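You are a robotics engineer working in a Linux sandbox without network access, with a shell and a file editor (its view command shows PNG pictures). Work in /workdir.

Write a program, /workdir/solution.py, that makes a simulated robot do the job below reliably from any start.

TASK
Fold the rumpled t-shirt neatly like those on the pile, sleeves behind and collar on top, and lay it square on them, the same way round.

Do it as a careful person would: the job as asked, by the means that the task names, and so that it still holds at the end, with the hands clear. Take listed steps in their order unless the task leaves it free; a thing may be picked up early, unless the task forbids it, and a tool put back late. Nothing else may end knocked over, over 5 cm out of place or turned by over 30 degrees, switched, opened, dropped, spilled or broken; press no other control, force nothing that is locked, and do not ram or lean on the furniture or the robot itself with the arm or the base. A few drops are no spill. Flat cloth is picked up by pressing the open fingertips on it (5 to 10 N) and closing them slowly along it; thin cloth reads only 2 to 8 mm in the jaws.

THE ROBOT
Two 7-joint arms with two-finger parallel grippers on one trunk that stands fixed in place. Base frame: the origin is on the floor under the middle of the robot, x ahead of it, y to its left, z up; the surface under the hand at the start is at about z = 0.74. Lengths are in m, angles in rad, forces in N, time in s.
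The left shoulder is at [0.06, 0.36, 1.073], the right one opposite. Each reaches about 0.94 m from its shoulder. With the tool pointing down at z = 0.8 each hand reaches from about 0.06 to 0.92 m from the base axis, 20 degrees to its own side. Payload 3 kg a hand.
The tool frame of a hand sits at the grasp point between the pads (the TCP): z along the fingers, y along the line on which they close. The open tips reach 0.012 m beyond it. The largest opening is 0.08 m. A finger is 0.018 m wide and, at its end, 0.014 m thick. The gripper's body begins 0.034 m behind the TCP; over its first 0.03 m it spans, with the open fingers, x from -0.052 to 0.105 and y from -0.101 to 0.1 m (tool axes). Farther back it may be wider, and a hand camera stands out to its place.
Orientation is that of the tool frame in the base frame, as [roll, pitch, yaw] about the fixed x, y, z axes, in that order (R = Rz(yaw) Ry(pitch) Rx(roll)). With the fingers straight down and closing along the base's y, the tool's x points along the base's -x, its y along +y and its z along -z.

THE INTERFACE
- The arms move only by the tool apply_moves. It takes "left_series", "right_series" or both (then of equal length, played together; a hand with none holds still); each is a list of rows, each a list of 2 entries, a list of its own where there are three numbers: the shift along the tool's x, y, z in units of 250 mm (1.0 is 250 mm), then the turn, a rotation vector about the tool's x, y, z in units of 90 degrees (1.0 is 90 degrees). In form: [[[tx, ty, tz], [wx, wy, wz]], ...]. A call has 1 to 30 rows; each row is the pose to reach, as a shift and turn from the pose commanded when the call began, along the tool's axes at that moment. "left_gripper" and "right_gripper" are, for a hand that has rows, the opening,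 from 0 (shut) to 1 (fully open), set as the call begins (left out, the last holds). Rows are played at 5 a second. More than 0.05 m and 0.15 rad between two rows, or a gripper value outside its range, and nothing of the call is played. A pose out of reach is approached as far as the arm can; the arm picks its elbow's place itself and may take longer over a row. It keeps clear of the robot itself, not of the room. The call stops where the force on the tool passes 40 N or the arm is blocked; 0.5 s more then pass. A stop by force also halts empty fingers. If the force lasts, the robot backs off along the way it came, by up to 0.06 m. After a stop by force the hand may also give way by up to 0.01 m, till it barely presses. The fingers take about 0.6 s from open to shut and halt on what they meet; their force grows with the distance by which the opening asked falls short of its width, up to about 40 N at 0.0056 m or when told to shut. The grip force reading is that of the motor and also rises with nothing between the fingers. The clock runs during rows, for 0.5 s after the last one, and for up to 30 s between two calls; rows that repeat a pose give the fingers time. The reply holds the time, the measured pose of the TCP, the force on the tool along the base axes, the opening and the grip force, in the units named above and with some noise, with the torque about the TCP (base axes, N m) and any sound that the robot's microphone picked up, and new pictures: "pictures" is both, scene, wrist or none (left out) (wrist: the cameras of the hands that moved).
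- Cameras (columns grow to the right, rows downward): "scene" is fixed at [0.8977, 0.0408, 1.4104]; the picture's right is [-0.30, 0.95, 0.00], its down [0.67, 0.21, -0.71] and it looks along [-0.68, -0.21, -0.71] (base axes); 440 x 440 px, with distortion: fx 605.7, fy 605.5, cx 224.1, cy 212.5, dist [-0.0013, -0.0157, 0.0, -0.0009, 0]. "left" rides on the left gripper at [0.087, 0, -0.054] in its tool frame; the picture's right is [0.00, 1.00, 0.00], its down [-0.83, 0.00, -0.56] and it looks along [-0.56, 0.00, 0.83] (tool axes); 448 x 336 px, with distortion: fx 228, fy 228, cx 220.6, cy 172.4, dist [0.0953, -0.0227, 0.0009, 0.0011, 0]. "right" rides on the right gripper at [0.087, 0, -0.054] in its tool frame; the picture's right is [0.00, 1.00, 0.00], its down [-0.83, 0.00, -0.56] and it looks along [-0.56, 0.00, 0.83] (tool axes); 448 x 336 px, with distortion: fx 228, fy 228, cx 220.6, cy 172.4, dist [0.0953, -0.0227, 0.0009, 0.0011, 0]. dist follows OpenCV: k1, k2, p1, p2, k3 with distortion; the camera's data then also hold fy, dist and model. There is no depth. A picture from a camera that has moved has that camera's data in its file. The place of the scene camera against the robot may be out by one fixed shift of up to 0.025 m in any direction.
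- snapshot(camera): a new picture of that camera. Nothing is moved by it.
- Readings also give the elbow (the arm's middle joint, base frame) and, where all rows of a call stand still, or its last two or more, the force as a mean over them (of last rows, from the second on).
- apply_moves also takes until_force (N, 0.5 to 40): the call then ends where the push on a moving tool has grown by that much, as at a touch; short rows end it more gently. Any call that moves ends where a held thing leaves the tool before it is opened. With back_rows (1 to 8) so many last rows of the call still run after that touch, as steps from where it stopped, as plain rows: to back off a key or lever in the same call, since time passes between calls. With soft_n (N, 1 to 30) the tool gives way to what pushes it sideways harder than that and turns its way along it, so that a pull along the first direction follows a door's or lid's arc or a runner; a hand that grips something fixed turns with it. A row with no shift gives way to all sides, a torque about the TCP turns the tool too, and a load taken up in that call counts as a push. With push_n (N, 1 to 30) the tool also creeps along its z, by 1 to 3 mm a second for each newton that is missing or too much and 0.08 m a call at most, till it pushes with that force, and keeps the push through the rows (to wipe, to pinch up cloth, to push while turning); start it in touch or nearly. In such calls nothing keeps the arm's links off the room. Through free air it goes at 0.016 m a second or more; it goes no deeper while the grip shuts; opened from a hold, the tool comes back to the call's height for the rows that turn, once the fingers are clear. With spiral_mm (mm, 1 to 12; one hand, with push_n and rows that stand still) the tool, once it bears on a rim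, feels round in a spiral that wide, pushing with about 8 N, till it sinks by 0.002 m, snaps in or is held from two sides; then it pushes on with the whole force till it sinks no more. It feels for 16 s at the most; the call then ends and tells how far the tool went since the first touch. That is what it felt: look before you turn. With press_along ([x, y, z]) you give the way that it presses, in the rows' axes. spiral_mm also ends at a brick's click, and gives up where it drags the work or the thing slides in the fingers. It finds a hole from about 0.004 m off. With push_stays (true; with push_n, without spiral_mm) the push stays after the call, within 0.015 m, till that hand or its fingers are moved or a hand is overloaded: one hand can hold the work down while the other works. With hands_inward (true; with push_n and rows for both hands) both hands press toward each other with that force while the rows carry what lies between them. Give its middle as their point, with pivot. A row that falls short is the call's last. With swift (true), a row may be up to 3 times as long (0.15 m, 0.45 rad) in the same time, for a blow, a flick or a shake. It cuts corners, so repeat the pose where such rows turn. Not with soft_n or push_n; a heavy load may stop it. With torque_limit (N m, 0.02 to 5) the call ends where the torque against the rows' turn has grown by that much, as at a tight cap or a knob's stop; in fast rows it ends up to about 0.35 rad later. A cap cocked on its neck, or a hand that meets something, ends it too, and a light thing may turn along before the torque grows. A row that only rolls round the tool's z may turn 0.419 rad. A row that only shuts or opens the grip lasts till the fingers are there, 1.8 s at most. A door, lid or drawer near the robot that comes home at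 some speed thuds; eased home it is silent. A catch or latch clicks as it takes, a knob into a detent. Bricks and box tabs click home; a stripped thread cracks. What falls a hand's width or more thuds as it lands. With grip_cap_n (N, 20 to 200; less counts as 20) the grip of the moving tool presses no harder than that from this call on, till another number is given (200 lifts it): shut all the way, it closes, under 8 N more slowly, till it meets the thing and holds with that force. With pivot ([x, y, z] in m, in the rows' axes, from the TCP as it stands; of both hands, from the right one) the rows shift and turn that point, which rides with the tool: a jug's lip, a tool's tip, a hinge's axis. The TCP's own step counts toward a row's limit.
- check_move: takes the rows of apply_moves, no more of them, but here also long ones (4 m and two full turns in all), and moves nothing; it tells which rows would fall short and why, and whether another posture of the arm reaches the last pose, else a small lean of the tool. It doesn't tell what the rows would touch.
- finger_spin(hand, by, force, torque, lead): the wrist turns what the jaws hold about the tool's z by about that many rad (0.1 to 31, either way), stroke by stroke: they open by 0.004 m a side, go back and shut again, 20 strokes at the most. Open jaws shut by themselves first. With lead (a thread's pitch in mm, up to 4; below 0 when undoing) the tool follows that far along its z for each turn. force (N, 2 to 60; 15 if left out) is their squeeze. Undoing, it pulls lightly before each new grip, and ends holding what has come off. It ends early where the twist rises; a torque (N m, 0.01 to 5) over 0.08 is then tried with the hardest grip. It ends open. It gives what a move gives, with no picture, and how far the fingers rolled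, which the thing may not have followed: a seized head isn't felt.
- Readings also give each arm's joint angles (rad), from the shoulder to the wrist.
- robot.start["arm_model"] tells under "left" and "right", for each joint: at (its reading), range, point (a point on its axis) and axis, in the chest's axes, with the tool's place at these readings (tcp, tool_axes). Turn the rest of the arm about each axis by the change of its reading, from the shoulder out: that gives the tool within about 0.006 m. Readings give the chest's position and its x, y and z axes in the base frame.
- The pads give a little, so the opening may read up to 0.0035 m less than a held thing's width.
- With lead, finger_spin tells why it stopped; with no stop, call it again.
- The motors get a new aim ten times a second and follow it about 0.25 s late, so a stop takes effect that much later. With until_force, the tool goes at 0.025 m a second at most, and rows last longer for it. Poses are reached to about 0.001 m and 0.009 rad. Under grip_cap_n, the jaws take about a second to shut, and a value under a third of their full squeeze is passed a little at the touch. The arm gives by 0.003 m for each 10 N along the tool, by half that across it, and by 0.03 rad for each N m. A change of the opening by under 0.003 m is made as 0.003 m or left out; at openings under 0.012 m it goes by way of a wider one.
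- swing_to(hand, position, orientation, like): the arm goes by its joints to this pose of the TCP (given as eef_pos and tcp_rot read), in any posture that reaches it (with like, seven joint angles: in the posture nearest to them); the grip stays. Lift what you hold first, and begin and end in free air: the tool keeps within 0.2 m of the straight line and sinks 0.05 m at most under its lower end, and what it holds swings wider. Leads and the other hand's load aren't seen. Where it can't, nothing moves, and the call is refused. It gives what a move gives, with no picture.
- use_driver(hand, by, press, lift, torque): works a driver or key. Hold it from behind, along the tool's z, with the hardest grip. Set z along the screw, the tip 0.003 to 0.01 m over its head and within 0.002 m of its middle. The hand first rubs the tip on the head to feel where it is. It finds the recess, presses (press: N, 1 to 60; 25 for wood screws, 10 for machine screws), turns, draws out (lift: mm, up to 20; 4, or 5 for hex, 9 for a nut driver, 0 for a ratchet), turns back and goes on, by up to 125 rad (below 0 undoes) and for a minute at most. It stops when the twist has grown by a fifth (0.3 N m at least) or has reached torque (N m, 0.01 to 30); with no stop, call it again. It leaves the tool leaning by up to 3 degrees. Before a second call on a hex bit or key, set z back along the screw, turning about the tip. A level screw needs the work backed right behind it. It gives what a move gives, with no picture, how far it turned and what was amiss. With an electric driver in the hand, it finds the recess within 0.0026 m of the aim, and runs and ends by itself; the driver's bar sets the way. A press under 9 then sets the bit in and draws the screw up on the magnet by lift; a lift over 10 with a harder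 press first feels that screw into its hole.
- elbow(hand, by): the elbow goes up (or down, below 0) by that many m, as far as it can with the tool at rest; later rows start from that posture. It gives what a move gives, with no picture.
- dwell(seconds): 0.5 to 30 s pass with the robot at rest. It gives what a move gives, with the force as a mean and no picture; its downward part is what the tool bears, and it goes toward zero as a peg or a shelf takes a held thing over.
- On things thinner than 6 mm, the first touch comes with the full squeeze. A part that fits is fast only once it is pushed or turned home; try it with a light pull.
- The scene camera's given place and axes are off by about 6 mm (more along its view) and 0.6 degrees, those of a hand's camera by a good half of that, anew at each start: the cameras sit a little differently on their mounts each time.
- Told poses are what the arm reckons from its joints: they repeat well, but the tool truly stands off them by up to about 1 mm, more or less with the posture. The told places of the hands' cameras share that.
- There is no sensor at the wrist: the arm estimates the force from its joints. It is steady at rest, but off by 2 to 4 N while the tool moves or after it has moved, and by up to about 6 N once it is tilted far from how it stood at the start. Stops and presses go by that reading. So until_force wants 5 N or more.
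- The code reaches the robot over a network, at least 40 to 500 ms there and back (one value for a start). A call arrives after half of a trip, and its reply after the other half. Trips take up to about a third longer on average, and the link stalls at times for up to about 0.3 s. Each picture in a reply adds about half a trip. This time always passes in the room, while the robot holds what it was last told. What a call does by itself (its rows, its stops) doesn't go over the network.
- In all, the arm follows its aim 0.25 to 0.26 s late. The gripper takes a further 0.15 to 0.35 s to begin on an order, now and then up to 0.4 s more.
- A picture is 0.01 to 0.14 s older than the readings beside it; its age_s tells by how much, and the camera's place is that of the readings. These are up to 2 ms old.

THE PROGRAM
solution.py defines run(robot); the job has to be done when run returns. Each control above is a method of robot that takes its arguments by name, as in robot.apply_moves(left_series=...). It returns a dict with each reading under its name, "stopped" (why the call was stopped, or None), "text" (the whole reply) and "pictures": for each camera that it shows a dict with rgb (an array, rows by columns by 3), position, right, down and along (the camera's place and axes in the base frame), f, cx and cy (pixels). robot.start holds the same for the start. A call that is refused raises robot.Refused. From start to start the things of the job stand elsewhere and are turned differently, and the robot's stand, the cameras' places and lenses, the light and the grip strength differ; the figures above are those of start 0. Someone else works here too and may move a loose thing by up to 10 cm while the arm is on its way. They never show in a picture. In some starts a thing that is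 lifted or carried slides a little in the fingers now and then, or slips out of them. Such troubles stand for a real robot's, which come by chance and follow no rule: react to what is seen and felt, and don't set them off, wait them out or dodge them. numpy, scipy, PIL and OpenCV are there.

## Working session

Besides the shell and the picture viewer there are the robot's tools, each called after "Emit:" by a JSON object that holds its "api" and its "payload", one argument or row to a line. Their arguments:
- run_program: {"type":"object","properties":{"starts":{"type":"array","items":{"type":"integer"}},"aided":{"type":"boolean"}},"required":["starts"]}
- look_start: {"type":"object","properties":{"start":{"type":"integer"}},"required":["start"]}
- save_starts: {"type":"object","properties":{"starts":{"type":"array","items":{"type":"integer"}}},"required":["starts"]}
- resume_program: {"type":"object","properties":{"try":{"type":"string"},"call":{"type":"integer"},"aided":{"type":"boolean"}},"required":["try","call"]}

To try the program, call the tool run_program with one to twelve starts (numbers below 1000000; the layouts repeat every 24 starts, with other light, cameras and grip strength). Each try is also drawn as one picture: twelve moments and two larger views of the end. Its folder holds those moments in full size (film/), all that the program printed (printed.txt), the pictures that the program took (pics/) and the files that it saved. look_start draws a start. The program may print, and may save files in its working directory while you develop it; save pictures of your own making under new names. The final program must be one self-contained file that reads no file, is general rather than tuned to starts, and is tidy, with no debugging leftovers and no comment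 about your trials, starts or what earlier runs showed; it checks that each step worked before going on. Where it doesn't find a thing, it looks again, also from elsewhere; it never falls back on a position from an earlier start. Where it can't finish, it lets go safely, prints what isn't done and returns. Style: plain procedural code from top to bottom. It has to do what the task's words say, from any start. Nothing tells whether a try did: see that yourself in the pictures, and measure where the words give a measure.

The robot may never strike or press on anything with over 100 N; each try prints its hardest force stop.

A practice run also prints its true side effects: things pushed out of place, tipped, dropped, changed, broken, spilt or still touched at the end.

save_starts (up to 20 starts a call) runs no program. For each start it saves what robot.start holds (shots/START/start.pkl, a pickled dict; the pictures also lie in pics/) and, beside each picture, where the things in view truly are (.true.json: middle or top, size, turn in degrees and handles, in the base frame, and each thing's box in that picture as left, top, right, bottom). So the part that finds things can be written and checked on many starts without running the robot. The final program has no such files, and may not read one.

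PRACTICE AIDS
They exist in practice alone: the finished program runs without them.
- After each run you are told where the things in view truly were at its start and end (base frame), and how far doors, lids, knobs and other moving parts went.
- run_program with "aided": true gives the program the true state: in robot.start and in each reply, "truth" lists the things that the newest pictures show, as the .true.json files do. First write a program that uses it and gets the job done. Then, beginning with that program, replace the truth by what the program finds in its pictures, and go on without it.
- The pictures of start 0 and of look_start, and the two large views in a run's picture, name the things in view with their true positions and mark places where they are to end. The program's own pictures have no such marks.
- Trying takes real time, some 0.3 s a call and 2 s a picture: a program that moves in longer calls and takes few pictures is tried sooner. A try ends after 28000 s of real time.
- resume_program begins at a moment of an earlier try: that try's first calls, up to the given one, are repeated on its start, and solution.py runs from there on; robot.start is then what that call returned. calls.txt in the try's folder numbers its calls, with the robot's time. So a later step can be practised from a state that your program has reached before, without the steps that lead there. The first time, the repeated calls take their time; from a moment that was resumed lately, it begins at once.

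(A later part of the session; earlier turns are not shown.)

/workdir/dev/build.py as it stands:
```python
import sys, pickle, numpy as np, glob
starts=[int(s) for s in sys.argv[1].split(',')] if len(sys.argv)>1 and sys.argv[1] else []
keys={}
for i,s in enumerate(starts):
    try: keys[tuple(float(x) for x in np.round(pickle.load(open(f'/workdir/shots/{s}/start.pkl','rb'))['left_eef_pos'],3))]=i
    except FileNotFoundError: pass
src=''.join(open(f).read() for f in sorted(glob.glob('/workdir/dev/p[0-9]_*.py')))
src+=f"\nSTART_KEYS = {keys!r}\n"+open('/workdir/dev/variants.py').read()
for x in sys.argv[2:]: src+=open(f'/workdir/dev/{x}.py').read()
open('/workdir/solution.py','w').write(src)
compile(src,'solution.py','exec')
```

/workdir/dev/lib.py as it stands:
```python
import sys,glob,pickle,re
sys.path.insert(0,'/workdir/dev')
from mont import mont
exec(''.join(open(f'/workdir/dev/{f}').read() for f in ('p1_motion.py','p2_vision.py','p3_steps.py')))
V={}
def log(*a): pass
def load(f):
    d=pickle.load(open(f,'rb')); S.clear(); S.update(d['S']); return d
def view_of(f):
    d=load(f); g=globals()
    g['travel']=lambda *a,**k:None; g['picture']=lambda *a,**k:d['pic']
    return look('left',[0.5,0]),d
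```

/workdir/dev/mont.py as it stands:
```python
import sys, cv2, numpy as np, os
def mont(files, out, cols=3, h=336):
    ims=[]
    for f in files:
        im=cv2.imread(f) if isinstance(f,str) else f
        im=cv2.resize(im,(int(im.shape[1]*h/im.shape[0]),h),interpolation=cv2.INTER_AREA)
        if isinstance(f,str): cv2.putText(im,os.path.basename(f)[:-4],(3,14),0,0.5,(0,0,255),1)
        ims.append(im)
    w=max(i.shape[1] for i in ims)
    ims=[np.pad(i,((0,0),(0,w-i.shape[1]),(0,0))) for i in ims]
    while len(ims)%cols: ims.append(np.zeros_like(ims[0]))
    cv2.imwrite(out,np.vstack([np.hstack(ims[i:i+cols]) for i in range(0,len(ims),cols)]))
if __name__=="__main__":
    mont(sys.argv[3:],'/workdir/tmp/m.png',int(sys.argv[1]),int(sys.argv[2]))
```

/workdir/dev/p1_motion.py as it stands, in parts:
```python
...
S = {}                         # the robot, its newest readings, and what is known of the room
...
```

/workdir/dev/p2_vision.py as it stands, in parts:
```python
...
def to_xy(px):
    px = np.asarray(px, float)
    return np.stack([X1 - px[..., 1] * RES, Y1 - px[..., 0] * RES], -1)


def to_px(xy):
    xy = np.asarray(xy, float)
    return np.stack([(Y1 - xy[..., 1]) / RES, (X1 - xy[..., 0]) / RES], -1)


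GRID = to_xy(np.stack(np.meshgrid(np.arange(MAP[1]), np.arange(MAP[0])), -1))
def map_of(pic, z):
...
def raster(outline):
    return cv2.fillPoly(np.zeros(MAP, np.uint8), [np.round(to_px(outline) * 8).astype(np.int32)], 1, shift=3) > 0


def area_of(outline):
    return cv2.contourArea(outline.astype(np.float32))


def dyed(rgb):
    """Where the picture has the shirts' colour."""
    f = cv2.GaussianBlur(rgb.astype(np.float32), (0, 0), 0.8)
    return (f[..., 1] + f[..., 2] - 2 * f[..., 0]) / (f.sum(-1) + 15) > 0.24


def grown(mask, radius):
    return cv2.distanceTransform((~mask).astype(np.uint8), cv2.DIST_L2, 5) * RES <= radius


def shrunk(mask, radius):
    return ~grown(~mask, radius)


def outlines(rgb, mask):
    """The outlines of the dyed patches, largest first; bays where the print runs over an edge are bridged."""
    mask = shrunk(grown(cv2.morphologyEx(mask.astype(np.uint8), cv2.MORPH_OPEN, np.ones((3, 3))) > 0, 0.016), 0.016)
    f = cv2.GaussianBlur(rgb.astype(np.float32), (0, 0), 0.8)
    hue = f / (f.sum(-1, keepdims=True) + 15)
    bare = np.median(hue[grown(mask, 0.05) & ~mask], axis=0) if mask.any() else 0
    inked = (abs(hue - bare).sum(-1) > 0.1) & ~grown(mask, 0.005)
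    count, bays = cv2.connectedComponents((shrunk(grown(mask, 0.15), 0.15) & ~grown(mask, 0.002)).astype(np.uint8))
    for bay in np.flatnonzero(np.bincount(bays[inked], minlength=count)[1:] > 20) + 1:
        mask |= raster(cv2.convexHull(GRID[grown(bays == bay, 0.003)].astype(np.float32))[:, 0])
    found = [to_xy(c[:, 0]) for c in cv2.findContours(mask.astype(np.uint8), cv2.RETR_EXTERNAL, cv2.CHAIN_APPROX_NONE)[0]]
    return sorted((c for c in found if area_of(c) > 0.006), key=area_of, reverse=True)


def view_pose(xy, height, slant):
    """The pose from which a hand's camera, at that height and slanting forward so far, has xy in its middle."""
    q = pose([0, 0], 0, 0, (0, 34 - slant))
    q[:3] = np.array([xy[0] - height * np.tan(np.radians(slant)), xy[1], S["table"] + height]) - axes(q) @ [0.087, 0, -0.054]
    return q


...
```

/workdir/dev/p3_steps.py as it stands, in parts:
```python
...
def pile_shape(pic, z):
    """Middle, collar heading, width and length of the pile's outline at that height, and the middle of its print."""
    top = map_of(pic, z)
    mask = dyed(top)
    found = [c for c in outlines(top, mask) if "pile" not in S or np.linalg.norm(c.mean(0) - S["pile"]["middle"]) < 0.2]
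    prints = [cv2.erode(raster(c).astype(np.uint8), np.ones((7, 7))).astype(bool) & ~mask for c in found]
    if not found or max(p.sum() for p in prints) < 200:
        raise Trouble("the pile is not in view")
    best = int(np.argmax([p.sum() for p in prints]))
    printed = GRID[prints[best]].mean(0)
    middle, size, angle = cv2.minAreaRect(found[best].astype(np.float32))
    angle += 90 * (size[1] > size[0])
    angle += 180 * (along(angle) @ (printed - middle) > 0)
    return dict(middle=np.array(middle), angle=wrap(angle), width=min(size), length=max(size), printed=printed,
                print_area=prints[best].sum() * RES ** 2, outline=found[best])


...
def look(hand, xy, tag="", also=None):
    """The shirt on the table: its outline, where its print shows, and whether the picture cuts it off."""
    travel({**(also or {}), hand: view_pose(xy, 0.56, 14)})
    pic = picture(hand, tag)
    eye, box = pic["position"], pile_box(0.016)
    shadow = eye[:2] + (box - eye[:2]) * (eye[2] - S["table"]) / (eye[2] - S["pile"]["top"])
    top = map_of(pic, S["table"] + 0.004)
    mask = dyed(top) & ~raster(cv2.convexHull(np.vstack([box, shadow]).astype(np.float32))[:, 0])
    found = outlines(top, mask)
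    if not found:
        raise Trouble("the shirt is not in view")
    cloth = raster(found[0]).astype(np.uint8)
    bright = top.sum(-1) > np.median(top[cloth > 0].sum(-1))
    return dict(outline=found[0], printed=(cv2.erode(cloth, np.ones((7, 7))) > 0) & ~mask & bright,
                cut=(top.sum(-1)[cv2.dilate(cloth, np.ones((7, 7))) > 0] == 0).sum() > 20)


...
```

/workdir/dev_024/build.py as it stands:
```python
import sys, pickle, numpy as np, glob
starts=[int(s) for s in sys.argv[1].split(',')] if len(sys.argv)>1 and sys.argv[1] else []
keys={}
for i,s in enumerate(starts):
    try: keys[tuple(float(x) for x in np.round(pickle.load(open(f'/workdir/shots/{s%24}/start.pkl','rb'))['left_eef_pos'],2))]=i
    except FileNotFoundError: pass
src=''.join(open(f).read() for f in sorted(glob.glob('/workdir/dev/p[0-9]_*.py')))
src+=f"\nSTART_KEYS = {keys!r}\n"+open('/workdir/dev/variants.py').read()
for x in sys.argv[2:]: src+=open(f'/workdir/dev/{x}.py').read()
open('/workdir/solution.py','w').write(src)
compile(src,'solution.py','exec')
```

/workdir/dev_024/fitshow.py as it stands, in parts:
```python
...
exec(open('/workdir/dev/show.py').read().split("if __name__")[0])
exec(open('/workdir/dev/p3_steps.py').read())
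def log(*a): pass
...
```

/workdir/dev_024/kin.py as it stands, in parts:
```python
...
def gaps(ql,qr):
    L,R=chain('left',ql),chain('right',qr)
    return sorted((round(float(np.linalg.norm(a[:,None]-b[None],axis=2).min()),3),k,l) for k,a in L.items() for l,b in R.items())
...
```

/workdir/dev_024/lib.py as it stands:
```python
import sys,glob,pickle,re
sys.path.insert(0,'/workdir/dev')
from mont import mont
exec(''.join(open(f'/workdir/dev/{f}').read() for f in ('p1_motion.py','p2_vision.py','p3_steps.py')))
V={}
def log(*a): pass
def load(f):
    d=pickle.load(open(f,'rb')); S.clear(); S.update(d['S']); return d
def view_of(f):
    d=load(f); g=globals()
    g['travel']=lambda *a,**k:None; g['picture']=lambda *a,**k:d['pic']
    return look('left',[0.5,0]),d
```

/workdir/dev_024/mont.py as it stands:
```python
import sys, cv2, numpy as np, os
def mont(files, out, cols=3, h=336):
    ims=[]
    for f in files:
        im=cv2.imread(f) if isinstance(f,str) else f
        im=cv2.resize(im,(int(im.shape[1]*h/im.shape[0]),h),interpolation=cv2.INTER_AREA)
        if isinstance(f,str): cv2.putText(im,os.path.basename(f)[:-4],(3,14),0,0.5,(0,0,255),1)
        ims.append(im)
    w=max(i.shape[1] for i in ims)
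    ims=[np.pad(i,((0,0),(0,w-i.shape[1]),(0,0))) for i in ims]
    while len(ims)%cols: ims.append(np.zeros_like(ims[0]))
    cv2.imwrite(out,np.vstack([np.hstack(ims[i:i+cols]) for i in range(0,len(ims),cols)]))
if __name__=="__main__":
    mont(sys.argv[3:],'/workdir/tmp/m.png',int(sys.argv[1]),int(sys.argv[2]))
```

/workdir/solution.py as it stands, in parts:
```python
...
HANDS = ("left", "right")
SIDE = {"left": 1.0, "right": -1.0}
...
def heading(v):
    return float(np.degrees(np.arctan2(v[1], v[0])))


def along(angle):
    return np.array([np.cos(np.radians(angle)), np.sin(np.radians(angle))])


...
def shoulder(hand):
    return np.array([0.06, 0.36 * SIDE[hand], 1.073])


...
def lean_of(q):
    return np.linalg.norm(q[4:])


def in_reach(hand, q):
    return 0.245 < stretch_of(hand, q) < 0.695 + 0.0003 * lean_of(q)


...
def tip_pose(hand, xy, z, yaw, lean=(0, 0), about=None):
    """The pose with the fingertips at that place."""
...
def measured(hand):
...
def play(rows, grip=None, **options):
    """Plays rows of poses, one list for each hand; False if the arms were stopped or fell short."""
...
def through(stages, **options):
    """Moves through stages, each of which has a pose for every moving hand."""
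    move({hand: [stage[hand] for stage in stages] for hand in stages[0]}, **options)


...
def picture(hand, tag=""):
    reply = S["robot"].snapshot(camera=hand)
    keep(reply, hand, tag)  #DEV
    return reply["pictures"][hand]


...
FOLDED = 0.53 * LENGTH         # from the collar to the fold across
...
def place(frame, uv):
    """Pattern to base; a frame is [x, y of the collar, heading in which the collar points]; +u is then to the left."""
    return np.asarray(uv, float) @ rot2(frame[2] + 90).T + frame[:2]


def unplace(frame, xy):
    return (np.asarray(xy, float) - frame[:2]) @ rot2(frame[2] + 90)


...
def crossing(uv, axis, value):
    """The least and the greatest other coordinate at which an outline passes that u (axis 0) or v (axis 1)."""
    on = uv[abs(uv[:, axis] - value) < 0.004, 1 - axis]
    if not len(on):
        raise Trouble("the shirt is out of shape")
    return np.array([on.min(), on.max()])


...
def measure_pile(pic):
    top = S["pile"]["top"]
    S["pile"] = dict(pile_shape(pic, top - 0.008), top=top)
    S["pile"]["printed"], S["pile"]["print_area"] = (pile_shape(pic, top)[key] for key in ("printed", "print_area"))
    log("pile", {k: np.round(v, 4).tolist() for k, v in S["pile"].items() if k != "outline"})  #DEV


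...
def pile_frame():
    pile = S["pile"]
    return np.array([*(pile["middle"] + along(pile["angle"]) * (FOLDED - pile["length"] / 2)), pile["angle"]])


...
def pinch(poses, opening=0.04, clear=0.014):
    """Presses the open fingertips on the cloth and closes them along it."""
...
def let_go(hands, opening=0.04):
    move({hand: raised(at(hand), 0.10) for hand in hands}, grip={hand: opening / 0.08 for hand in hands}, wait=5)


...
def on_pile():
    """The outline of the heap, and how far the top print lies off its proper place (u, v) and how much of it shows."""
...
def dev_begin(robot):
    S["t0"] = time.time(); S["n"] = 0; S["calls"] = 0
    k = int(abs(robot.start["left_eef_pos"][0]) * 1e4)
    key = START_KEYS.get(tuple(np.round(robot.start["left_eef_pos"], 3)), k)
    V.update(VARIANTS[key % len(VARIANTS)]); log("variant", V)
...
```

View /workdir/tmp/m.png

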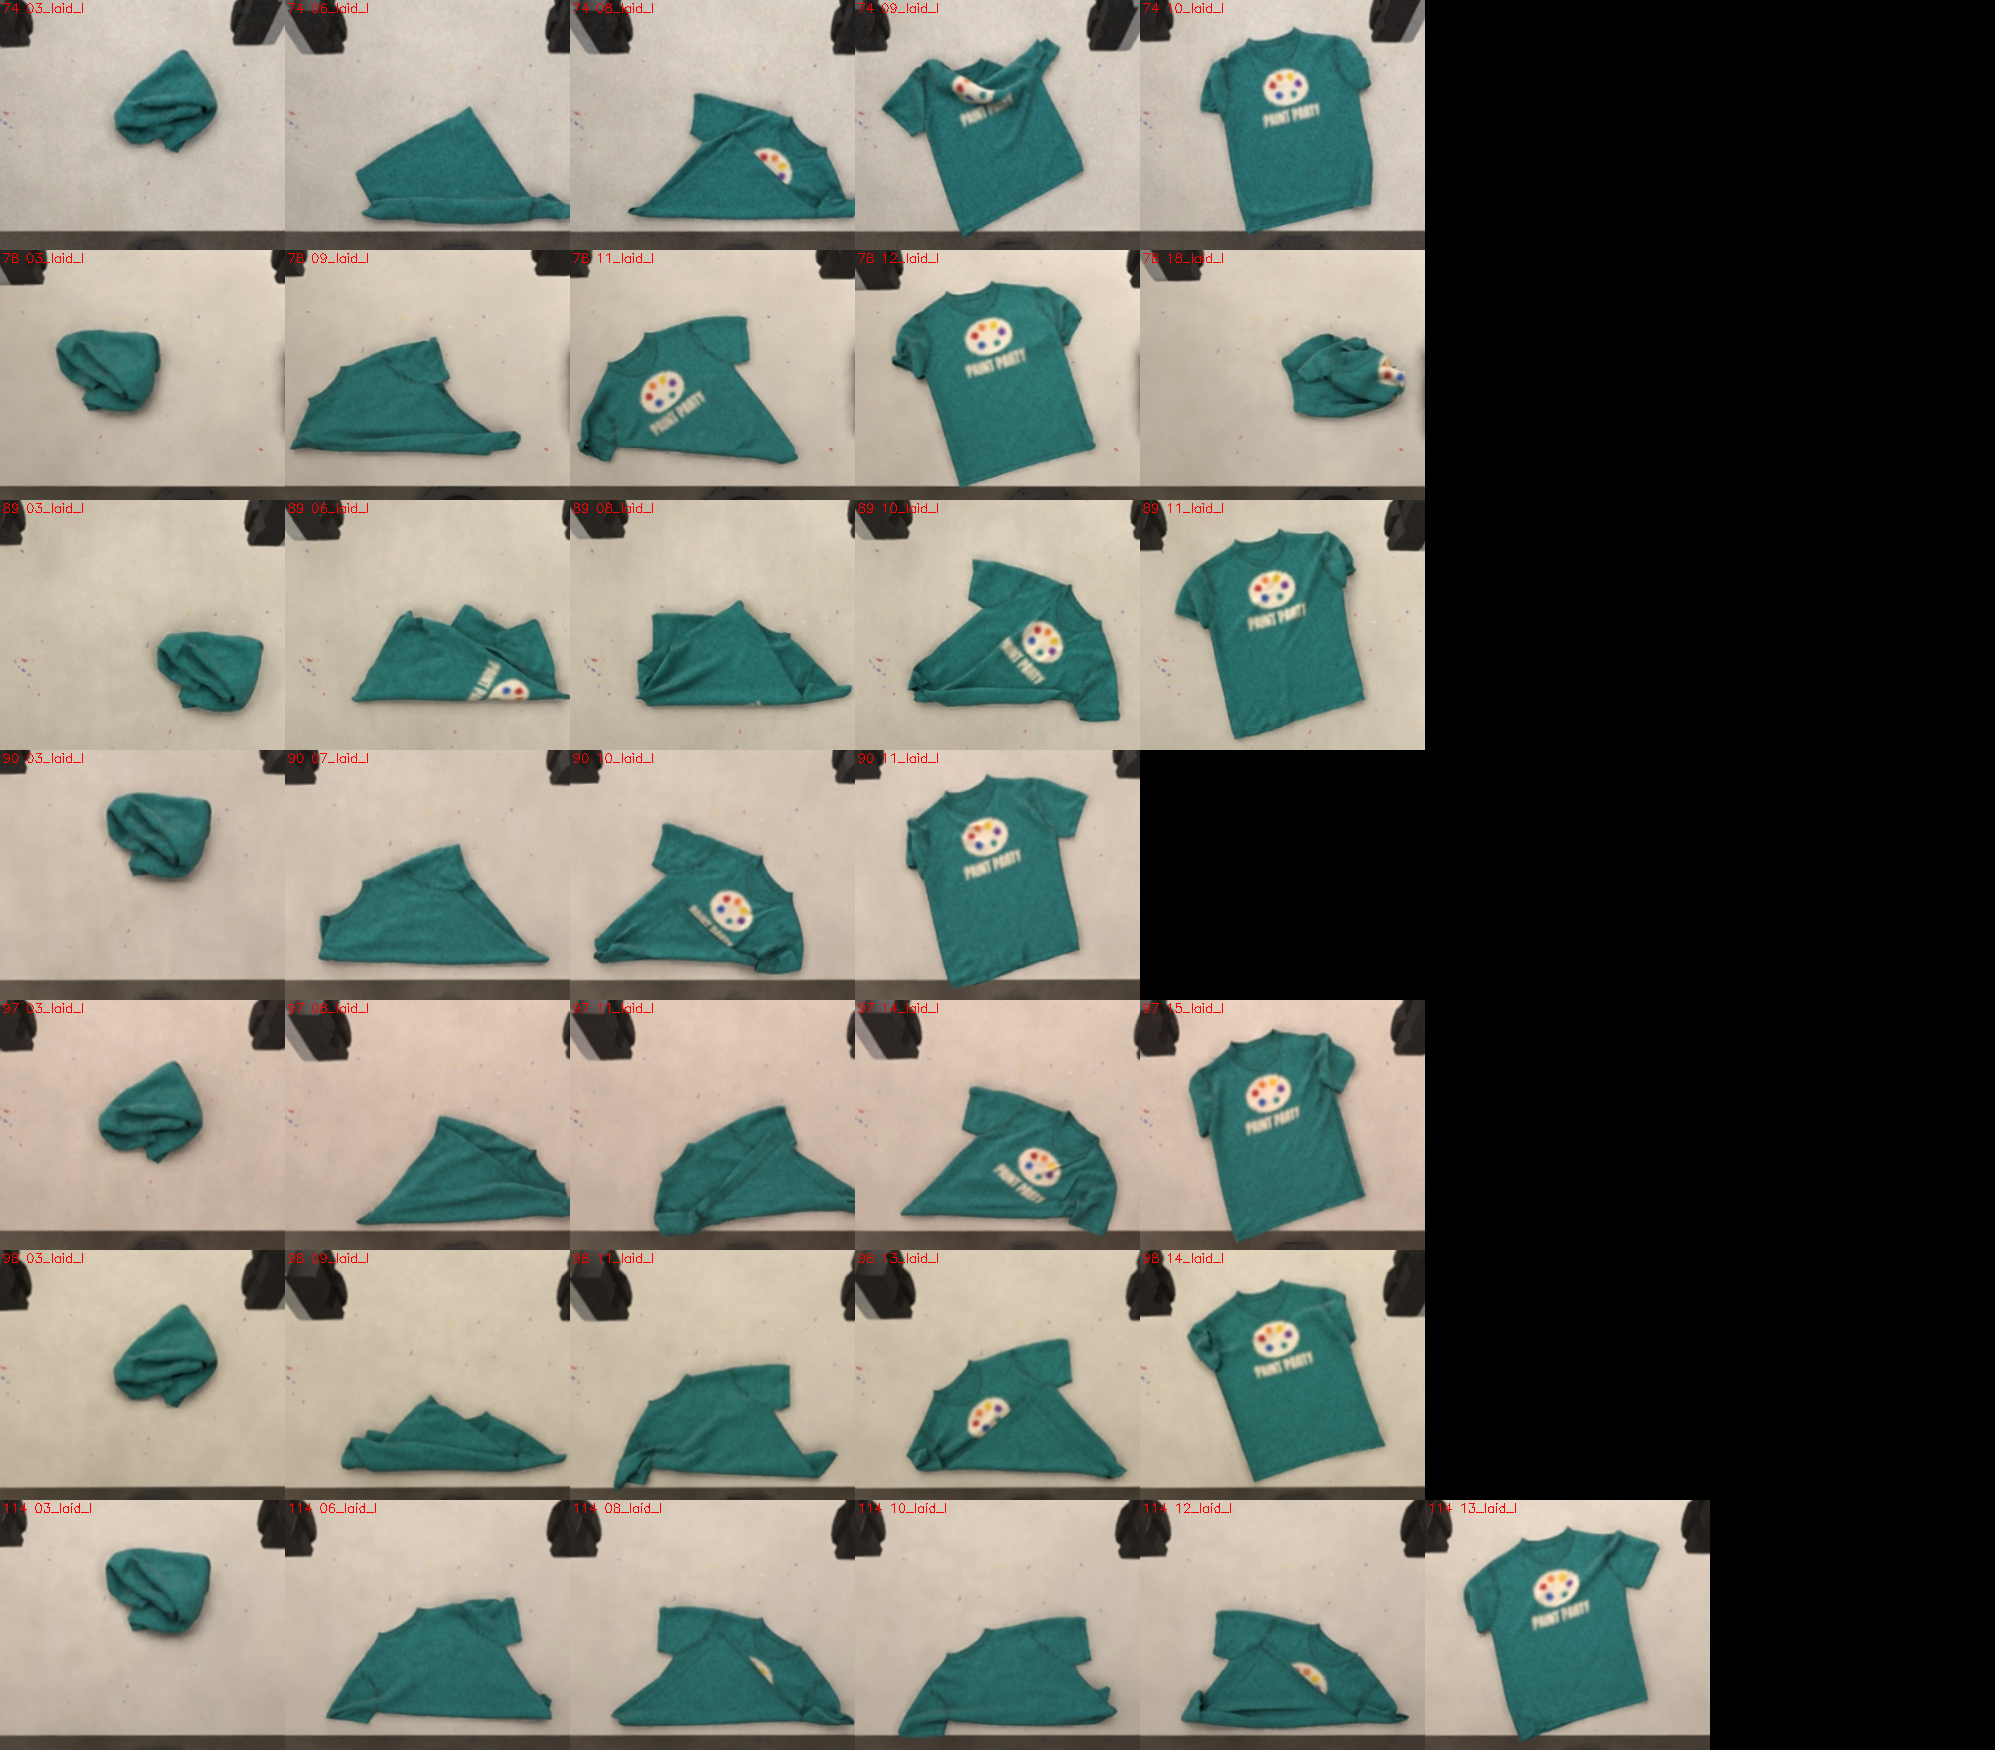

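```bash
cd /workdir; head -24 runs/026_start81/log.txt | cut -c1-200; cat > tmp/t7.py <<'E'
exec(open('/workdir/dev/lib.py').read())
ims=[]
for s in (81,95):
    for f in sorted(glob.glob(f'/workdir/runs/026_start{s}/0[12]_*.pkl')):
        d=load(f)
        for z in (S['table'],0.799):
            top=map_of(d['pic'],z); m=dyed(top); im=top[:,:,::-1].copy()
            for c in outlines(top,m): cv2.polylines(im,[to_px(c).astype(np.int32)],True,(0,0,255),1)
            ims.append(im[130:,330:].copy())
mont(ims,'/workdir/tmp/m.png',4,450)
E
python3 tmp/t7.py
```

```text
variant {'lean': 68, 'll': 19, 'mid': 0.07, 'pv': 0.06, 'po': 0.035, 'limit': 380, 'shots': 1, 'back': 1, 'redo': 1}
#1 travel<survey t=2.2/3 | l [0.36, 0.42, 1.14] [-45, 0, 0] F[-0.4, 0.1, -0.5] w=0.08 g=0.0 j[-0.1, -0.8, -0.1, 2.6, -0.1, 1.4, -0.9] | r [0.504, -0.15, 1.22] [0, 0, 20] F[-1.3, -1.6, 0.2] w=0.08 g=0.
#2 pic 01_survey_r
#3 height_at<survey t=5.7/9 | r [0.384, 0.058, 0.77] [0, 0, 0] F[0.2, -1.2, 0.5] w=0.0326 g=0.2 j[0.7, 0.5, 0.1, 2.3, -0.2, 0.4, 1.0]
#4 press<height_at t=7.5/12 | r [0.384, 0.058, 0.759] [0, 0, 0] F[-0.5, -0.2, 1.5] w=0.0326 g=0.0 j[0.8, 0.6, 0.1, 2.3, -0.2, 0.4, 1.0]
#5 press<height_at t=9.4/15 | r [0.384, 0.058, 0.752] [0, 0, 0] F[-1.7, -3.5, 10.7] w=0.0333 g=1.3 j[0.8, 0.6, 0.1, 2.2, -0.2, 0.3, 1.1]
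#6 travel<view_pile t=12.9/21 | l [0.36, 0.42, 1.142] [-45, 0, 0] F[0.0, -0.3, -0.1] w=0.08 g=0.0 j[-0.1, -0.8, -0.1, 2.6, -0.1, 1.4, -0.9] | r [0.551, -0.193, 1.097] [0, 0, 30] F[-0.9, -1.9, -0.6] w=
#7 pic 02_pile_r
#8 height_at<survey t=15.6/27 | r [0.534, -0.053, 0.834] [0, 0, 0] F[0.3, -0.8, 1.7] w=0.0317 g=0.1 j[0.5, 0.4, 0.1, 2.2, -0.1, 0.5, 0.6]
#9 press<height_at t=17.5/30 | r [0.534, -0.054, 0.816] [0, 0, 0] F[-0.4, -1.7, 1.7] w=0.0317 g=0.1 j[0.5, 0.5, 0.1, 2.2, -0.1, 0.5, 0.6]
#10 press<height_at t=19.4/33 | r [0.534, -0.054, 0.804] [0, 0, 0] F[0.6, -1.7, 1.2] w=0.0317 g=0.0 j[0.5, 0.5, 0.1, 2.2, -0.1, 0.5, 0.6]
#11 press<height_at t=21.2/36 | r [0.534, -0.054, 0.792] [0, 0, 0] F[0.2, -0.6, -0.1] w=0.0317 g=0.1 j[0.5, 0.5, 0.1, 2.2, -0.1, 0.5, 0.6]
#12 press<height_at t=23.1/39 | r [0.535, -0.054, 0.775] [0, 0, 0] F[0.2, -0.4, 1.2] w=0.0317 g=0.1 j[0.5, 0.6, 0.1, 2.1, -0.1, 0.4, 0.6]
#13 press<height_at t=25.0/44 | r [0.534, -0.053, 0.765] [0, 0, 0] F[-0.1, -0.3, 3.6] w=0.0317 g=0.1 j[0.5, 0.6, 0.1, 2.1, -0.1, 0.4, 0.6]
#14 press<height_at t=26.9/49 | r [0.534, -0.053, 0.763] [0, 0, 0] F[0.1, -0.5, 6.7] w=0.0317 g=0.1 j[0.5, 0.6, 0.1, 2.1, -0.1, 0.4, 0.7]
#15 press<height_at t=28.7/54 | r [0.534, -0.053, 0.762] [0, 0, 0] F[-0.1, -0.3, 7.4] w=0.0317 g=0.1 j[0.5, 0.6, 0.1, 2.1, -0.1, 0.4, 0.7]
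pile {'middle': [0.5383, -0.191], 'angle': 1.0609, 'width': 0.1997, 'length': 0.2417, 'printed': [0.4959, -0.1883], 'print_area': 0.0144, 'top': 0.7514}
table 0.7414 near 0.31999999999999995 bench [ 0.78026505  0.27993719 16.        ]
#16 travel<look t=32.9/62 | r [0.362, -0.424, 1.137] [45, 0, 0] F[-0.2, -1.3, 0.9] w=0.08 g=0.0 j[0.2, -0.9, -0.3, 2.6, -0.2, 1.4, -0.8] | l [0.473, 0.214, 1.221] [0, 0, 20] F[-1.7, 0.0, 0.3] w=0.08 g
#17 pic 03_laid_l
fit [ 0.646  0.142 -3.485] 0.236 0.01 0.217 down
== untangle right
#18 travel<untangle t=36.3/70 | l [0.36, 0.581, 1.141] [-45, 0, 0] F[-1.5, -0.8, -0.7] w=0.08 g=0.0 j[-0.2, -0.6, -0.3, 2.5, -0.2, 1.3, -1.2]
#19 swing_all<pinch t=40.2/76 | r [0.529, 0.354, 0.952] [236, 26, -18] F[-0.5, -0.3, 0.0] w=0.08 g=0.0 j[0.9, 0.9, 0.1, 1.2, -0.2, 0.5, -3.0]
```

View /workdir/tmp/m.png

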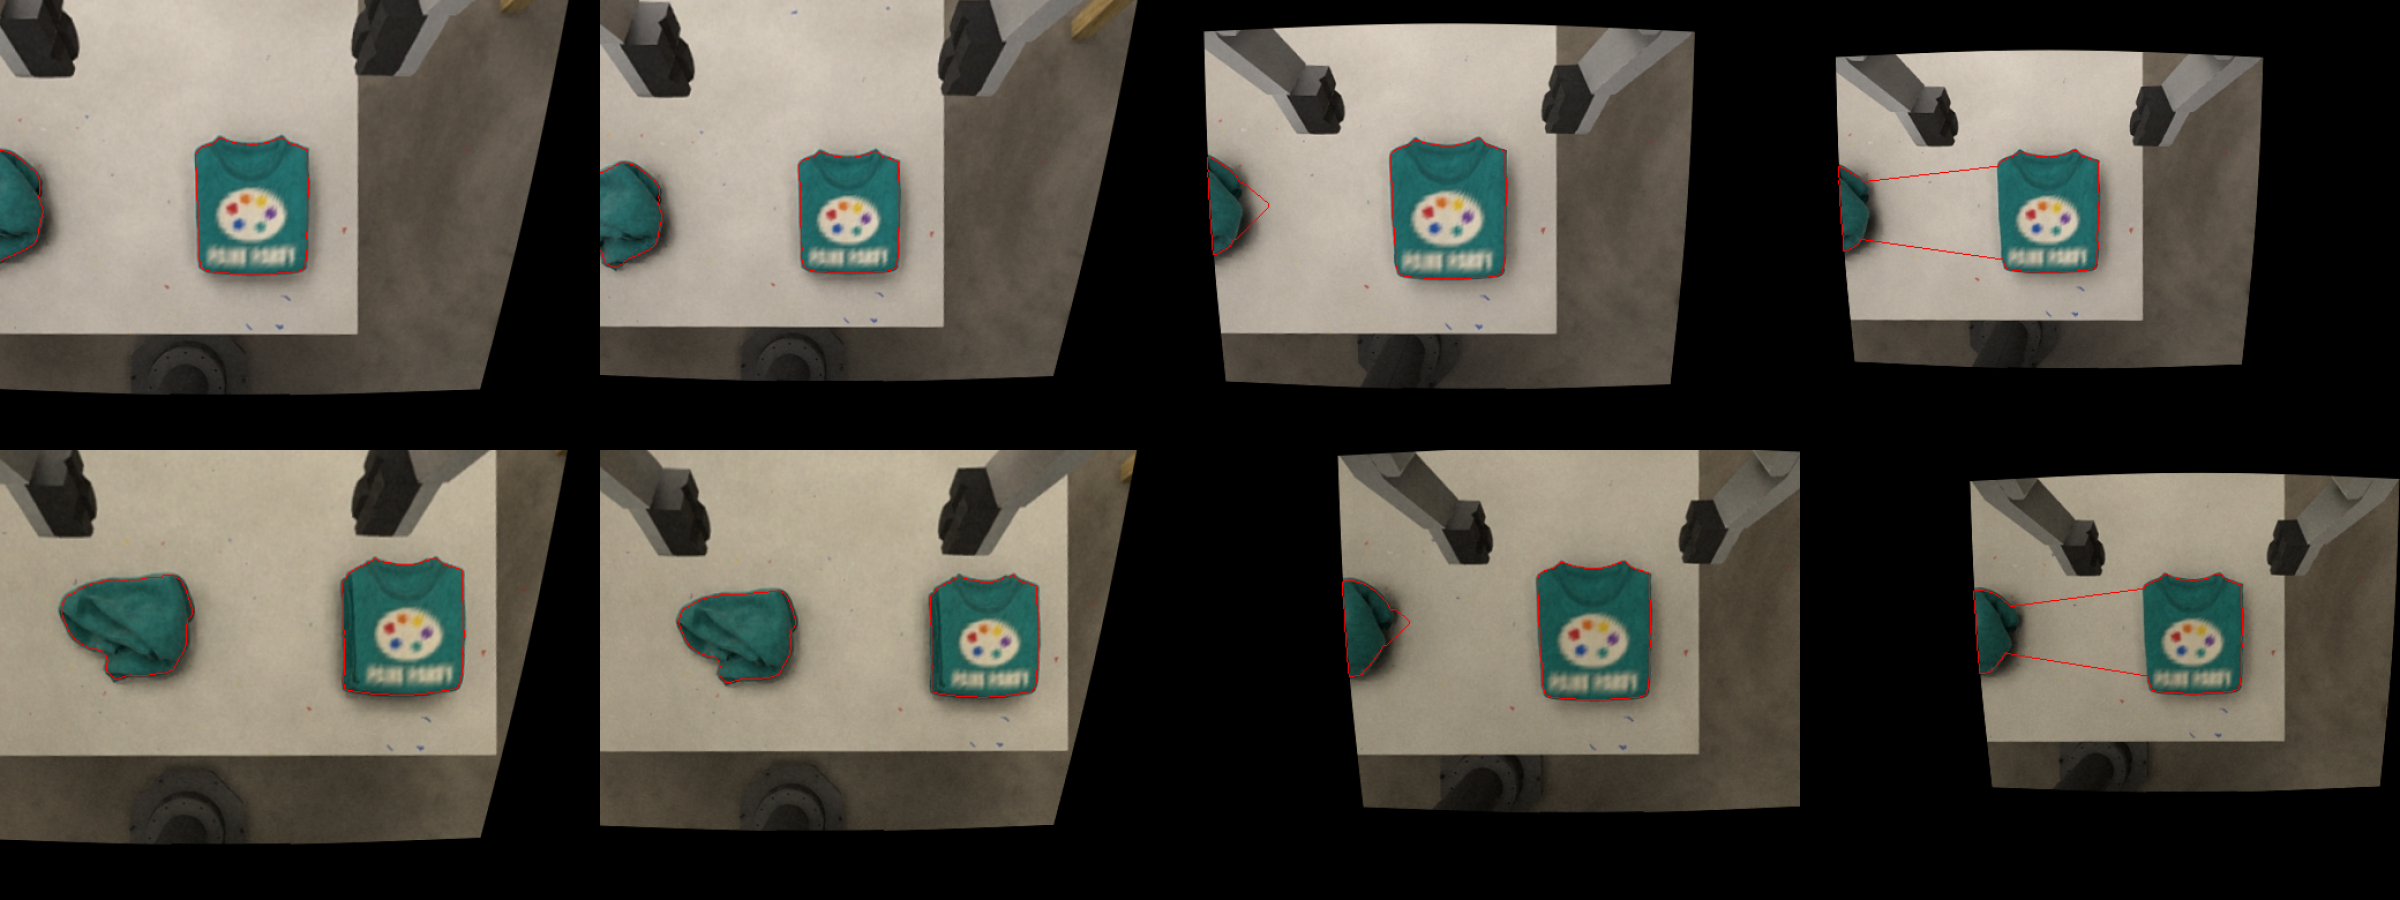

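```bash
cd /workdir; python3 - <<'E'
import re
p=open('dev/p2_vision.py').read()
a=p.index('def outlines(rgb, mask):'); b=p.index('def view_pose')
p=p[:a]+'''def patches(mask):
    """The mask without specks and small gaps."""
    return shrunk(grown(cv2.morphologyEx(mask.astype(np.uint8), cv2.MORPH_OPEN, np.ones((3, 3))) > 0, 0.016), 0.016)


def bridged(rgb, mask):
    """The mask with those bays filled where the print runs over an edge."""
    f = cv2.GaussianBlur(rgb.astype(np.float32), (0, 0), 0.8)
    hue = f / (f.sum(-1, keepdims=True) + 15)
    bare = np.median(hue[grown(mask, 0.05) & ~mask], axis=0) if mask.any() else 0
    inked = (abs(hue - bare).sum(-1) > 0.1) & (f.sum(-1) > 120) & ~grown(mask, 0.005)
    count, bays = cv2.connectedComponents((shrunk(grown(mask, 0.15), 0.15) & ~grown(mask, 0.002)).astype(np.uint8))
    for bay in np.flatnonzero(np.bincount(bays[inked], minlength=count)[1:] > 20) + 1:
        mask = mask | raster(cv2.convexHull(GRID[grown(bays == bay, 0.003)].astype(np.float32))[:, 0])
    return mask


def outlines(mask):
    """The outlines of the patches, largest first."""
    found = [to_xy(c[:, 0]) for c in cv2.findContours(mask.astype(np.uint8), cv2.RETR_EXTERNAL, cv2.CHAIN_APPROX_NONE)[0]]
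    return sorted((c for c in found if area_of(c) > 0.006), key=area_of, reverse=True)


'''+p[b:]
open('dev/p2_vision.py','w').write(p)
p=open('dev/p3_steps.py').read()
p=p.replace('for c in outlines(top, mask) if','for c in outlines(patches(mask)) if').replace('found = outlines(top, mask)','found = outlines(bridged(top, patches(mask)))')
open('dev/p3_steps.py','w').write(p)
E
grep -n "outlines(" dev/p*.py; grep -A14 "^strip" runs/026_start73/log.txt | cut -c1-260; grep -n . runs/026_start73/calls.txt | sed -n 92,104p | cut -c1-150; grep -h "^strip" runs/026_*/log.txt | cut -c1-260
```

```text
dev/p2_vision.py:74:def outlines(mask):
dev/p3_steps.py:12:    found = [c for c in outlines(patches(mask)) if "pile" not in S or np.linalg.norm(c.mean(0) - S["pile"]["middle"]) < 0.2]
dev/p3_steps.py:94:    found = outlines(bridged(top, patches(mask)))
strip [0.823, 0.11, 10.726] neck off -0.0 misfit 0.0022 v [0.001 0.435] print at [-0.003  0.142] 1.05 [[-86, -85, -82, -79, -76, -75, -75, -77, -79, -79, -79, -80], [86, 82, 79, 78, 78, 79, 79, 79, 79, 78, 78, 77]]
#94 travel<view_pile t=267.4/2468 | l [0.359, 0.438, 1.139] [-45, 1, 0] F[-0.4, 1.3, 0.4] w=0.08 g=0.1 j[0.4, -0.9, -0.5, 2.6, -0.4, 1.5, -0.6] | r [0.6, -0.439, 1.1] [0, -1, 30] F[0.3, 0.5, 0.2] w=0.0798 g=0.1 j[0.5, 0.4, -0.8, 1.5, 0.1, 1.8, -0.3]
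#95 pic 12_pile_r
pile {'middle': [0.5815, -0.4401], 'angle': 1.1935, 'width': 0.1778, 'length': 0.2152, 'printed': [0.5447, -0.4381], 'print_area': 0.0119, 'top': 0.7983}
first 0.064
#96 swing_all<pinch t=271.0/2474 | l [0.592, 0.119, 0.952] [-79, -25, -5] F[0.5, 1.0, 0.2] w=0.08 g=0.1 j[-0.1, 0.2, 0.5, 2.2, 0.6, 0.6, -1.5]
#97 swing_all<pinch t=273.9/2477 | r [0.608, 0.039, 0.952] [100, 27, 5] F[0.6, -1.9, -1.2] w=0.0798 g=0.0 j[0.2, 0.5, 0.4, 1.8, 0.4, 0.7, -1.5]
#98 through<pinch t=276.1/2480 | l [0.593, 0.117, 0.842] [-80, -26, -5] F[0.6, -0.7, 1.2] w=0.08 g=0.1 j[-0.1, 0.5, 0.5, 2.2, 0.6, 0.3, -1.6] | r [0.608, 0.04, 0.842] [101, 27, 5] F[-0.5, -1.8, -1.0] w=0.0798 g=0.1 j[0.2, 0.7, 0.4, 1.8, 0.4, 0.6, -1.6]
#99 pinch<lay_on_pile t=278.9/2482 | l [0.593, 0.117, 0.842] [-80, -26, -5] F[0.6, -1.0, 2.0] w=0.08 g=0.1 j[-0.1, 0.5, 0.5, 2.2, 0.6, 0.3, -1.6] | r [0.608, 0.039, 0.842] [101, 27, 5] F[-0.8, 0.4, -1.2] w=0.0798 g=0.0 j[-0.5, 1.5, 1.3, 1.7, -1.2, 0.9, -0.7]
#100 through<pinch t=280.6/2490 | l [0.592, 0.126, 0.77] [-80, -26, -5] F[1.2, -0.1, 0.9] w=0.0599 g=0.0 j[-0.1, 0.7, 0.5, 2.2, 0.6, 0.2, -1.7] | r [0.61, 0.031, 0.77] [101, 27, 5] F[-0.8, -1.2, -0.5] w=0.0598 g=0.0 j[-0.5, 1.5, 1.2, 1.7, -1.2, 0.8, -0.7]
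#101 press<pinch t=282.6/2508 | l [0.592, 0.122, 0.761] [-80, -26, -5] F[1.3, 1.1, 2.7] w=0.0599 g=0.0 j[-0.1, 0.7, 0.5, 2.2, 0.6, 0.2, -1.7] | r [0.609, 0.036, 0.76] [101, 27, 5] F[-0.8, -3.7, 6.0] w=0.0598 g=0.0 j[-0.4, 1.5, 1.2, 1.7, -1.2, 0.8, -0.7]
#102 press<pinch t=284.6/2529 | l [0.593, 0.121, 0.76] [-80, -26, -5] F[0.5, 3.3, 5.7] w=0.0599 g=0.0 j[-0.1, 0.7, 0.5, 2.1, 0.6, 0.2, -1.7]
#103 shut<pinch t=290.6/2615 | l [0.593, 0.12, 0.759] [-80, -26, -5] F[0.1, 0.6, 7.6] w=0.0062 g=15.2 j[-0.1, 0.7, 0.5, 2.1, 0.6, 0.2, -1.7] | r [0.608, 0.037, 0.76] [101, 27, 5] F[-0.5, -1.9, 7.0] w=0.0081 g=11.0 j[-0.4, 1.5, 1.1, 1.7, -1.2, 0.8, -0.7]
#104 through<lay_on_pile t=295.2/2673 | l [0.712, 0.141, 1.073] [-79, -25, -5] F[2.5, -0.9, 1.4] w=0.006 g=14.7 j[-0.0, 0.3, 0.3, 1.7, 0.4, 1.0, -1.3] | r [0.726, 0.062, 1.073] [101, 26, 5] F[-1.0, -1.0, 0.6] w=0.0069 g=8.6 j[-0.1, 1.2, 1.4, 1.0, -0.8, 1.4, -0
#105 through<lay_on_pile t=301.0/2740 | l [0.63, -0.383, 1.05] [-88, -50, -39] F[2.2, 0.1, -0.2] w=0.0053 g=26.7 j[1.0, 1.2, -0.1, 0.8, 0.2, 0.1, -0.7] | r [0.637, -0.466, 1.057] [91, 22, 1] F[0.7, -0.1, -1.5] w=0.0069 g=7.8 j[-1.5, 1.2, 1.7, 1.8, -0.8, 1.5, -
92:92 263.1 s apply_moves
93:93 263.4 s snapshot
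94:94 267.4 s apply_moves
95:95 267.6 s snapshot
96:96 271.0 s swing_to
97:97 273.9 s swing_to
98:98 276.1 s apply_moves
99:99 278.9 s elbow
100:100 280.6 s apply_moves
101:101 282.6 s apply_moves
102:102 284.6 s apply_moves
103:103 290.6 s apply_moves
104:104 295.2 s apply_moves
strip [0.874, 0.121, 10.869] neck off -0.002 misfit 0.0022 v [-0.     0.438] print at [-0.003  0.142] 1.16 [[-84, -84, -83, -82, -81, -78, -78, -78, -78, -78, -78, -78], [83, 83, 82, 80, 80, 81, 81, 81, 81, 79, 76, 73]]
strip [0.823, 0.11, 10.726] neck off -0.0 misfit 0.0022 v [0.001 0.435] print at [-0.003  0.142] 1.05 [[-86, -85, -82, -79, -76, -75, -75, -77, -79, -79, -79, -80], [86, 82, 79, 78, 78, 79, 79, 79, 79, 78, 78, 77]]
strip [0.827, 0.093, 12.407] neck off -0.003 misfit 0.0021 v [-0.     0.429] print at [-0.004  0.139] 1.09 [[-80, -81, -81, -82, -82, -82, -81, -80, -78, -78, -79, -79], [81, 81, 81, 81, 81, 82, 82, 81, 80, 79, 78, 77]]
strip [0.778, 0.254, 19.441] neck off 0.003 misfit 0.0029 v [0.    0.432] print at [0.004 0.135] 1.19 [[-84, -84, -82, -80, -79, -79, -80, -80, -80, -80, -81, -82], [79, 81, 81, 82, 83, 83, 83, 82, 82, 81, 78, 76]]
strip [0.778, 0.122, 12.12] neck off -0.005 misfit 0.0018 v [0.    0.434] print at [-0.004  0.14 ] 1.11 [[-84, -83, -83, -83, -82, -82, -82, -82, -82, -82, -84, -84], [86, 84, 83, 81, 81, 82, 82, 83, 83, 83, 83, 83]]
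strip [0.875, 0.13, 14.915] neck off 0.003 misfit 0.0019 v [0.001 0.435] print at [0.003 0.139] 1.12 [[-81, -81, -80, -78, -77, -76, -76, -76, -77, -78, -79, -79], [84, 81, 77, 77, 76, 77, 77, 78, 78, 78, 78, 77]]
strip [0.812, 0.133, 14.783] neck off -0.002 misfit 0.0021 v [0.002 0.438] print at [0.    0.146] 1.05 [[-80, -80, -80, -79, -77, -77, -77, -77, -76, -76, -76, -77], [82, 80, 78, 77, 77, 77, 78, 78, 77, 77, 76, 75]]
strip [0.824, 0.131, 19.787] neck off -0.003 misfit 0.0023 v [0.001 0.431] print at [-0.007  0.143] 1.06 [[-82, -83, -83, -83, -83, -83, -83, -82, -81, -81, -81, -81], [83, 84, 84, 82, 82, 82, 82, 82, 82, 82, 81, 81]]
```

```bash
cd /workdir; cat dev/exp.sh; cat > dev/x_far.py <<'E'

def lay_far(frame):
    pile, top, fold = pile_frame(), S["pile"]["top"], FOLDED - 0.004
    spots = {"left": E["ul"], "right": E["ur"]}

    def pair(frame, v, z, left_lean, right_lean):
        leans = {"left": left_lean, "right": right_lean * along(frame[2])}
        return {hand: tip_pose(hand, place(frame, [spots[hand], v]), z, frame[2] - 90 * SIDE[hand], leans[hand]) for hand in HANDS}

    outward, level = 34 * along(heading(pile[:2] - shoulder("left")[:2]) - 90), -26 * along(pile[2])
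    pile[:2] = place(pile, [E["shift"], 0])
    poses = ((v, pair(pile, v, top + 0.205, outward, 0)["left"]) for v in np.arange(0.004, 0.14, 0.002))
    first = next((v for v, q in poses if in_reach("left", q) and lean_of(q) < E["lean"]), 0.14)
    last = FOLDED - E.get("dl", 0.02)
    log("first", first)
    pinch(pair(frame, fold, S["table"], -E.get("ll", 26) * along(frame[2]), 27), E.get("mid", 0.06), 0.02)
    through([pair(frame, fold - on, S["table"] + up, -E.get("ll", 26) * along(frame[2]), 27)
             for on, up in ((0, 0.015), (0.10, 0.135), (0.16, 0.245), (0.12, 0.325))], step=0.025)
    path = ((first, 0.205, outward), ((first + last) / 2, 0.107, outward), (last - 0.017, 0.036, level), (last, 0.02, level))
    if "path" in E:
        path = [(first + dv, up, outward) for dv, up in E["path"]] + list(path[2:])
    if "swing" in E:
        far = pair(pile, first, top + 0.205, outward, 22)
        def row(dv, up): return {h: q + [*(-dv * along(pile[2])), up - 0.205, 0, 0, 0] for h, q in far.items()}
        through([row(*E["swing"][0])], step=0.025, hold=5)
        rows = [row(*r) for r in E["swing"][1:]]
        play({h: [r[h] for r in rows] for h in HANDS}, swift=True)
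        path = path[1:]
    else:
        through([pair(pile, first + 0.004, top + 0.25, outward, 22)], step=0.025, hold=3)
    through([pair(pile, v, top + up, lean, 22) for v, up, lean in path], step=0.025)
    let_go(HANDS, 0.036)


def job():
    d = pickle.load(open(E["pkl"], "rb")) if 0 else STATE
    S.update(d["S"]); log("exp", E)
    measure_pile(picture("right", "pile"))
    lay_far(d["frame"])
    on_pile()
    return True

def run(robot):
    S.update(robot=robot, now=robot.start, table=0.74, aside=0.0)
    S["aim"] = {hand: measured(hand) for hand in HANDS}
    dev_begin(robot)
    try: job()
    except Exception:
        import traceback; log(traceback.format_exc())
E
cat > dev/far.py <<'E'
"""far.py RUNDIR 'dict(...)': builds a placement experiment that resumes after the second pile picture"""
import sys,subprocess
d,e=sys.argv[1:3]; sys.argv=sys.argv[:1]
exec(open('/workdir/dev/lib.py').read())
f=sorted(glob.glob(f'/workdir/runs/{d}/*_side_*.pkl'))[-1]
view,dd=view_of(f); L=open(f'/workdir/runs/{d}/log.txt').read()
frame=np.array(eval(re.findall(r'^strip (\[.*?\])',L,re.M)[-1]))
frame=np.array([*place(frame,[crossing(unplace(frame,view['outline']),1,FOLDED-.004).mean(),0]),frame[2]])
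subprocess.run(['python3','/workdir/dev/build.py','','x_far'])
st=dict(table=float(S['table']),near=float(S['near']),aside=float(S['aside']))
with open('/workdir/solution.py','a') as o:
    o.write(f"\nE = {e}\nSTATE = dict(frame=np.array({frame.tolist()}), S=dict({st}, pile=dict(middle=np.array({S['pile']['middle'].tolist()}), top={float(S['pile']['top'])})))\n")
print('call',re.findall(r'^#(\d+) pic \d+_pile',L,re.M)[1])
E
python3 dev/far.py 026_start73 'dict(ul=0.06, ur=-0.03, shift=0.006, lean=68)'; tail -3 solution.py
```

```text
cd /workdir; python3 dev/build.py "" $1; echo "E = dict($2)" >> solution.py; python3 -c "compile(open('solution.py').read(),'s','exec')"
call 95

E = dict(ul=0.06, ur=-0.03, shift=0.006, lean=68)
STATE = dict(frame=np.array([0.822441967019557, 0.11294597783236619, 10.726]), S=dict({'table': 0.7414, 'near': 0.3659999999999999, 'aside': 0.02}, pile=dict(middle=np.array([0.5822113156318665, -0.4401414096355438]), top=0.7983)))
```

Emit:
{"api": "resume_program", "payload": {
  "try": "026_start73",
  "call": 94,
  "aided": true
}}

```text
start 73: the program ran to its end; ended at 318 s after 15 calls; force stops 0; side effects: none; picture: runs/027_start73/film.png
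truly, at the start (base frame, m): teal t-shirt middle [0.63, 0.047, 0.77], its own corners (two of the hem, then the upper outer ends) [[0.593, 0.047, 0.741], [0.585, 0.105, 0.742], [0.578, 0.064, 0.763], [0.662, 0.057, 0.741]], the middle of its top edge [0.642, 0.118, 0.743], 21% lying open; folded teal t-shirt middle [0.587, -0.442, 0.792], turned -90.0 degrees; folded teal t-shirt middle [0.6, -0.443, 0.771], turned -89.0 degrees; folded teal t-shirt middle [0.591, -0.44, 0.75], turned -91.0 degrees
truly, at the end (base frame, m): teal t-shirt middle [0.576, -0.434, 0.819], its own corners (two of the hem, then the upper outer ends) [[0.647, -0.409, 0.808], [0.654, -0.46, 0.808], [0.629, -0.401, 0.827], [0.634, -0.461, 0.825]], the middle of its top edge [0.674, -0.435, 0.804], 26% lying open; folded teal t-shirt middle [0.587, -0.442, 0.792], turned -90.0 degrees; folded teal t-shirt middle [0.591, -0.44, 0.75], turned -91.0 degrees
```

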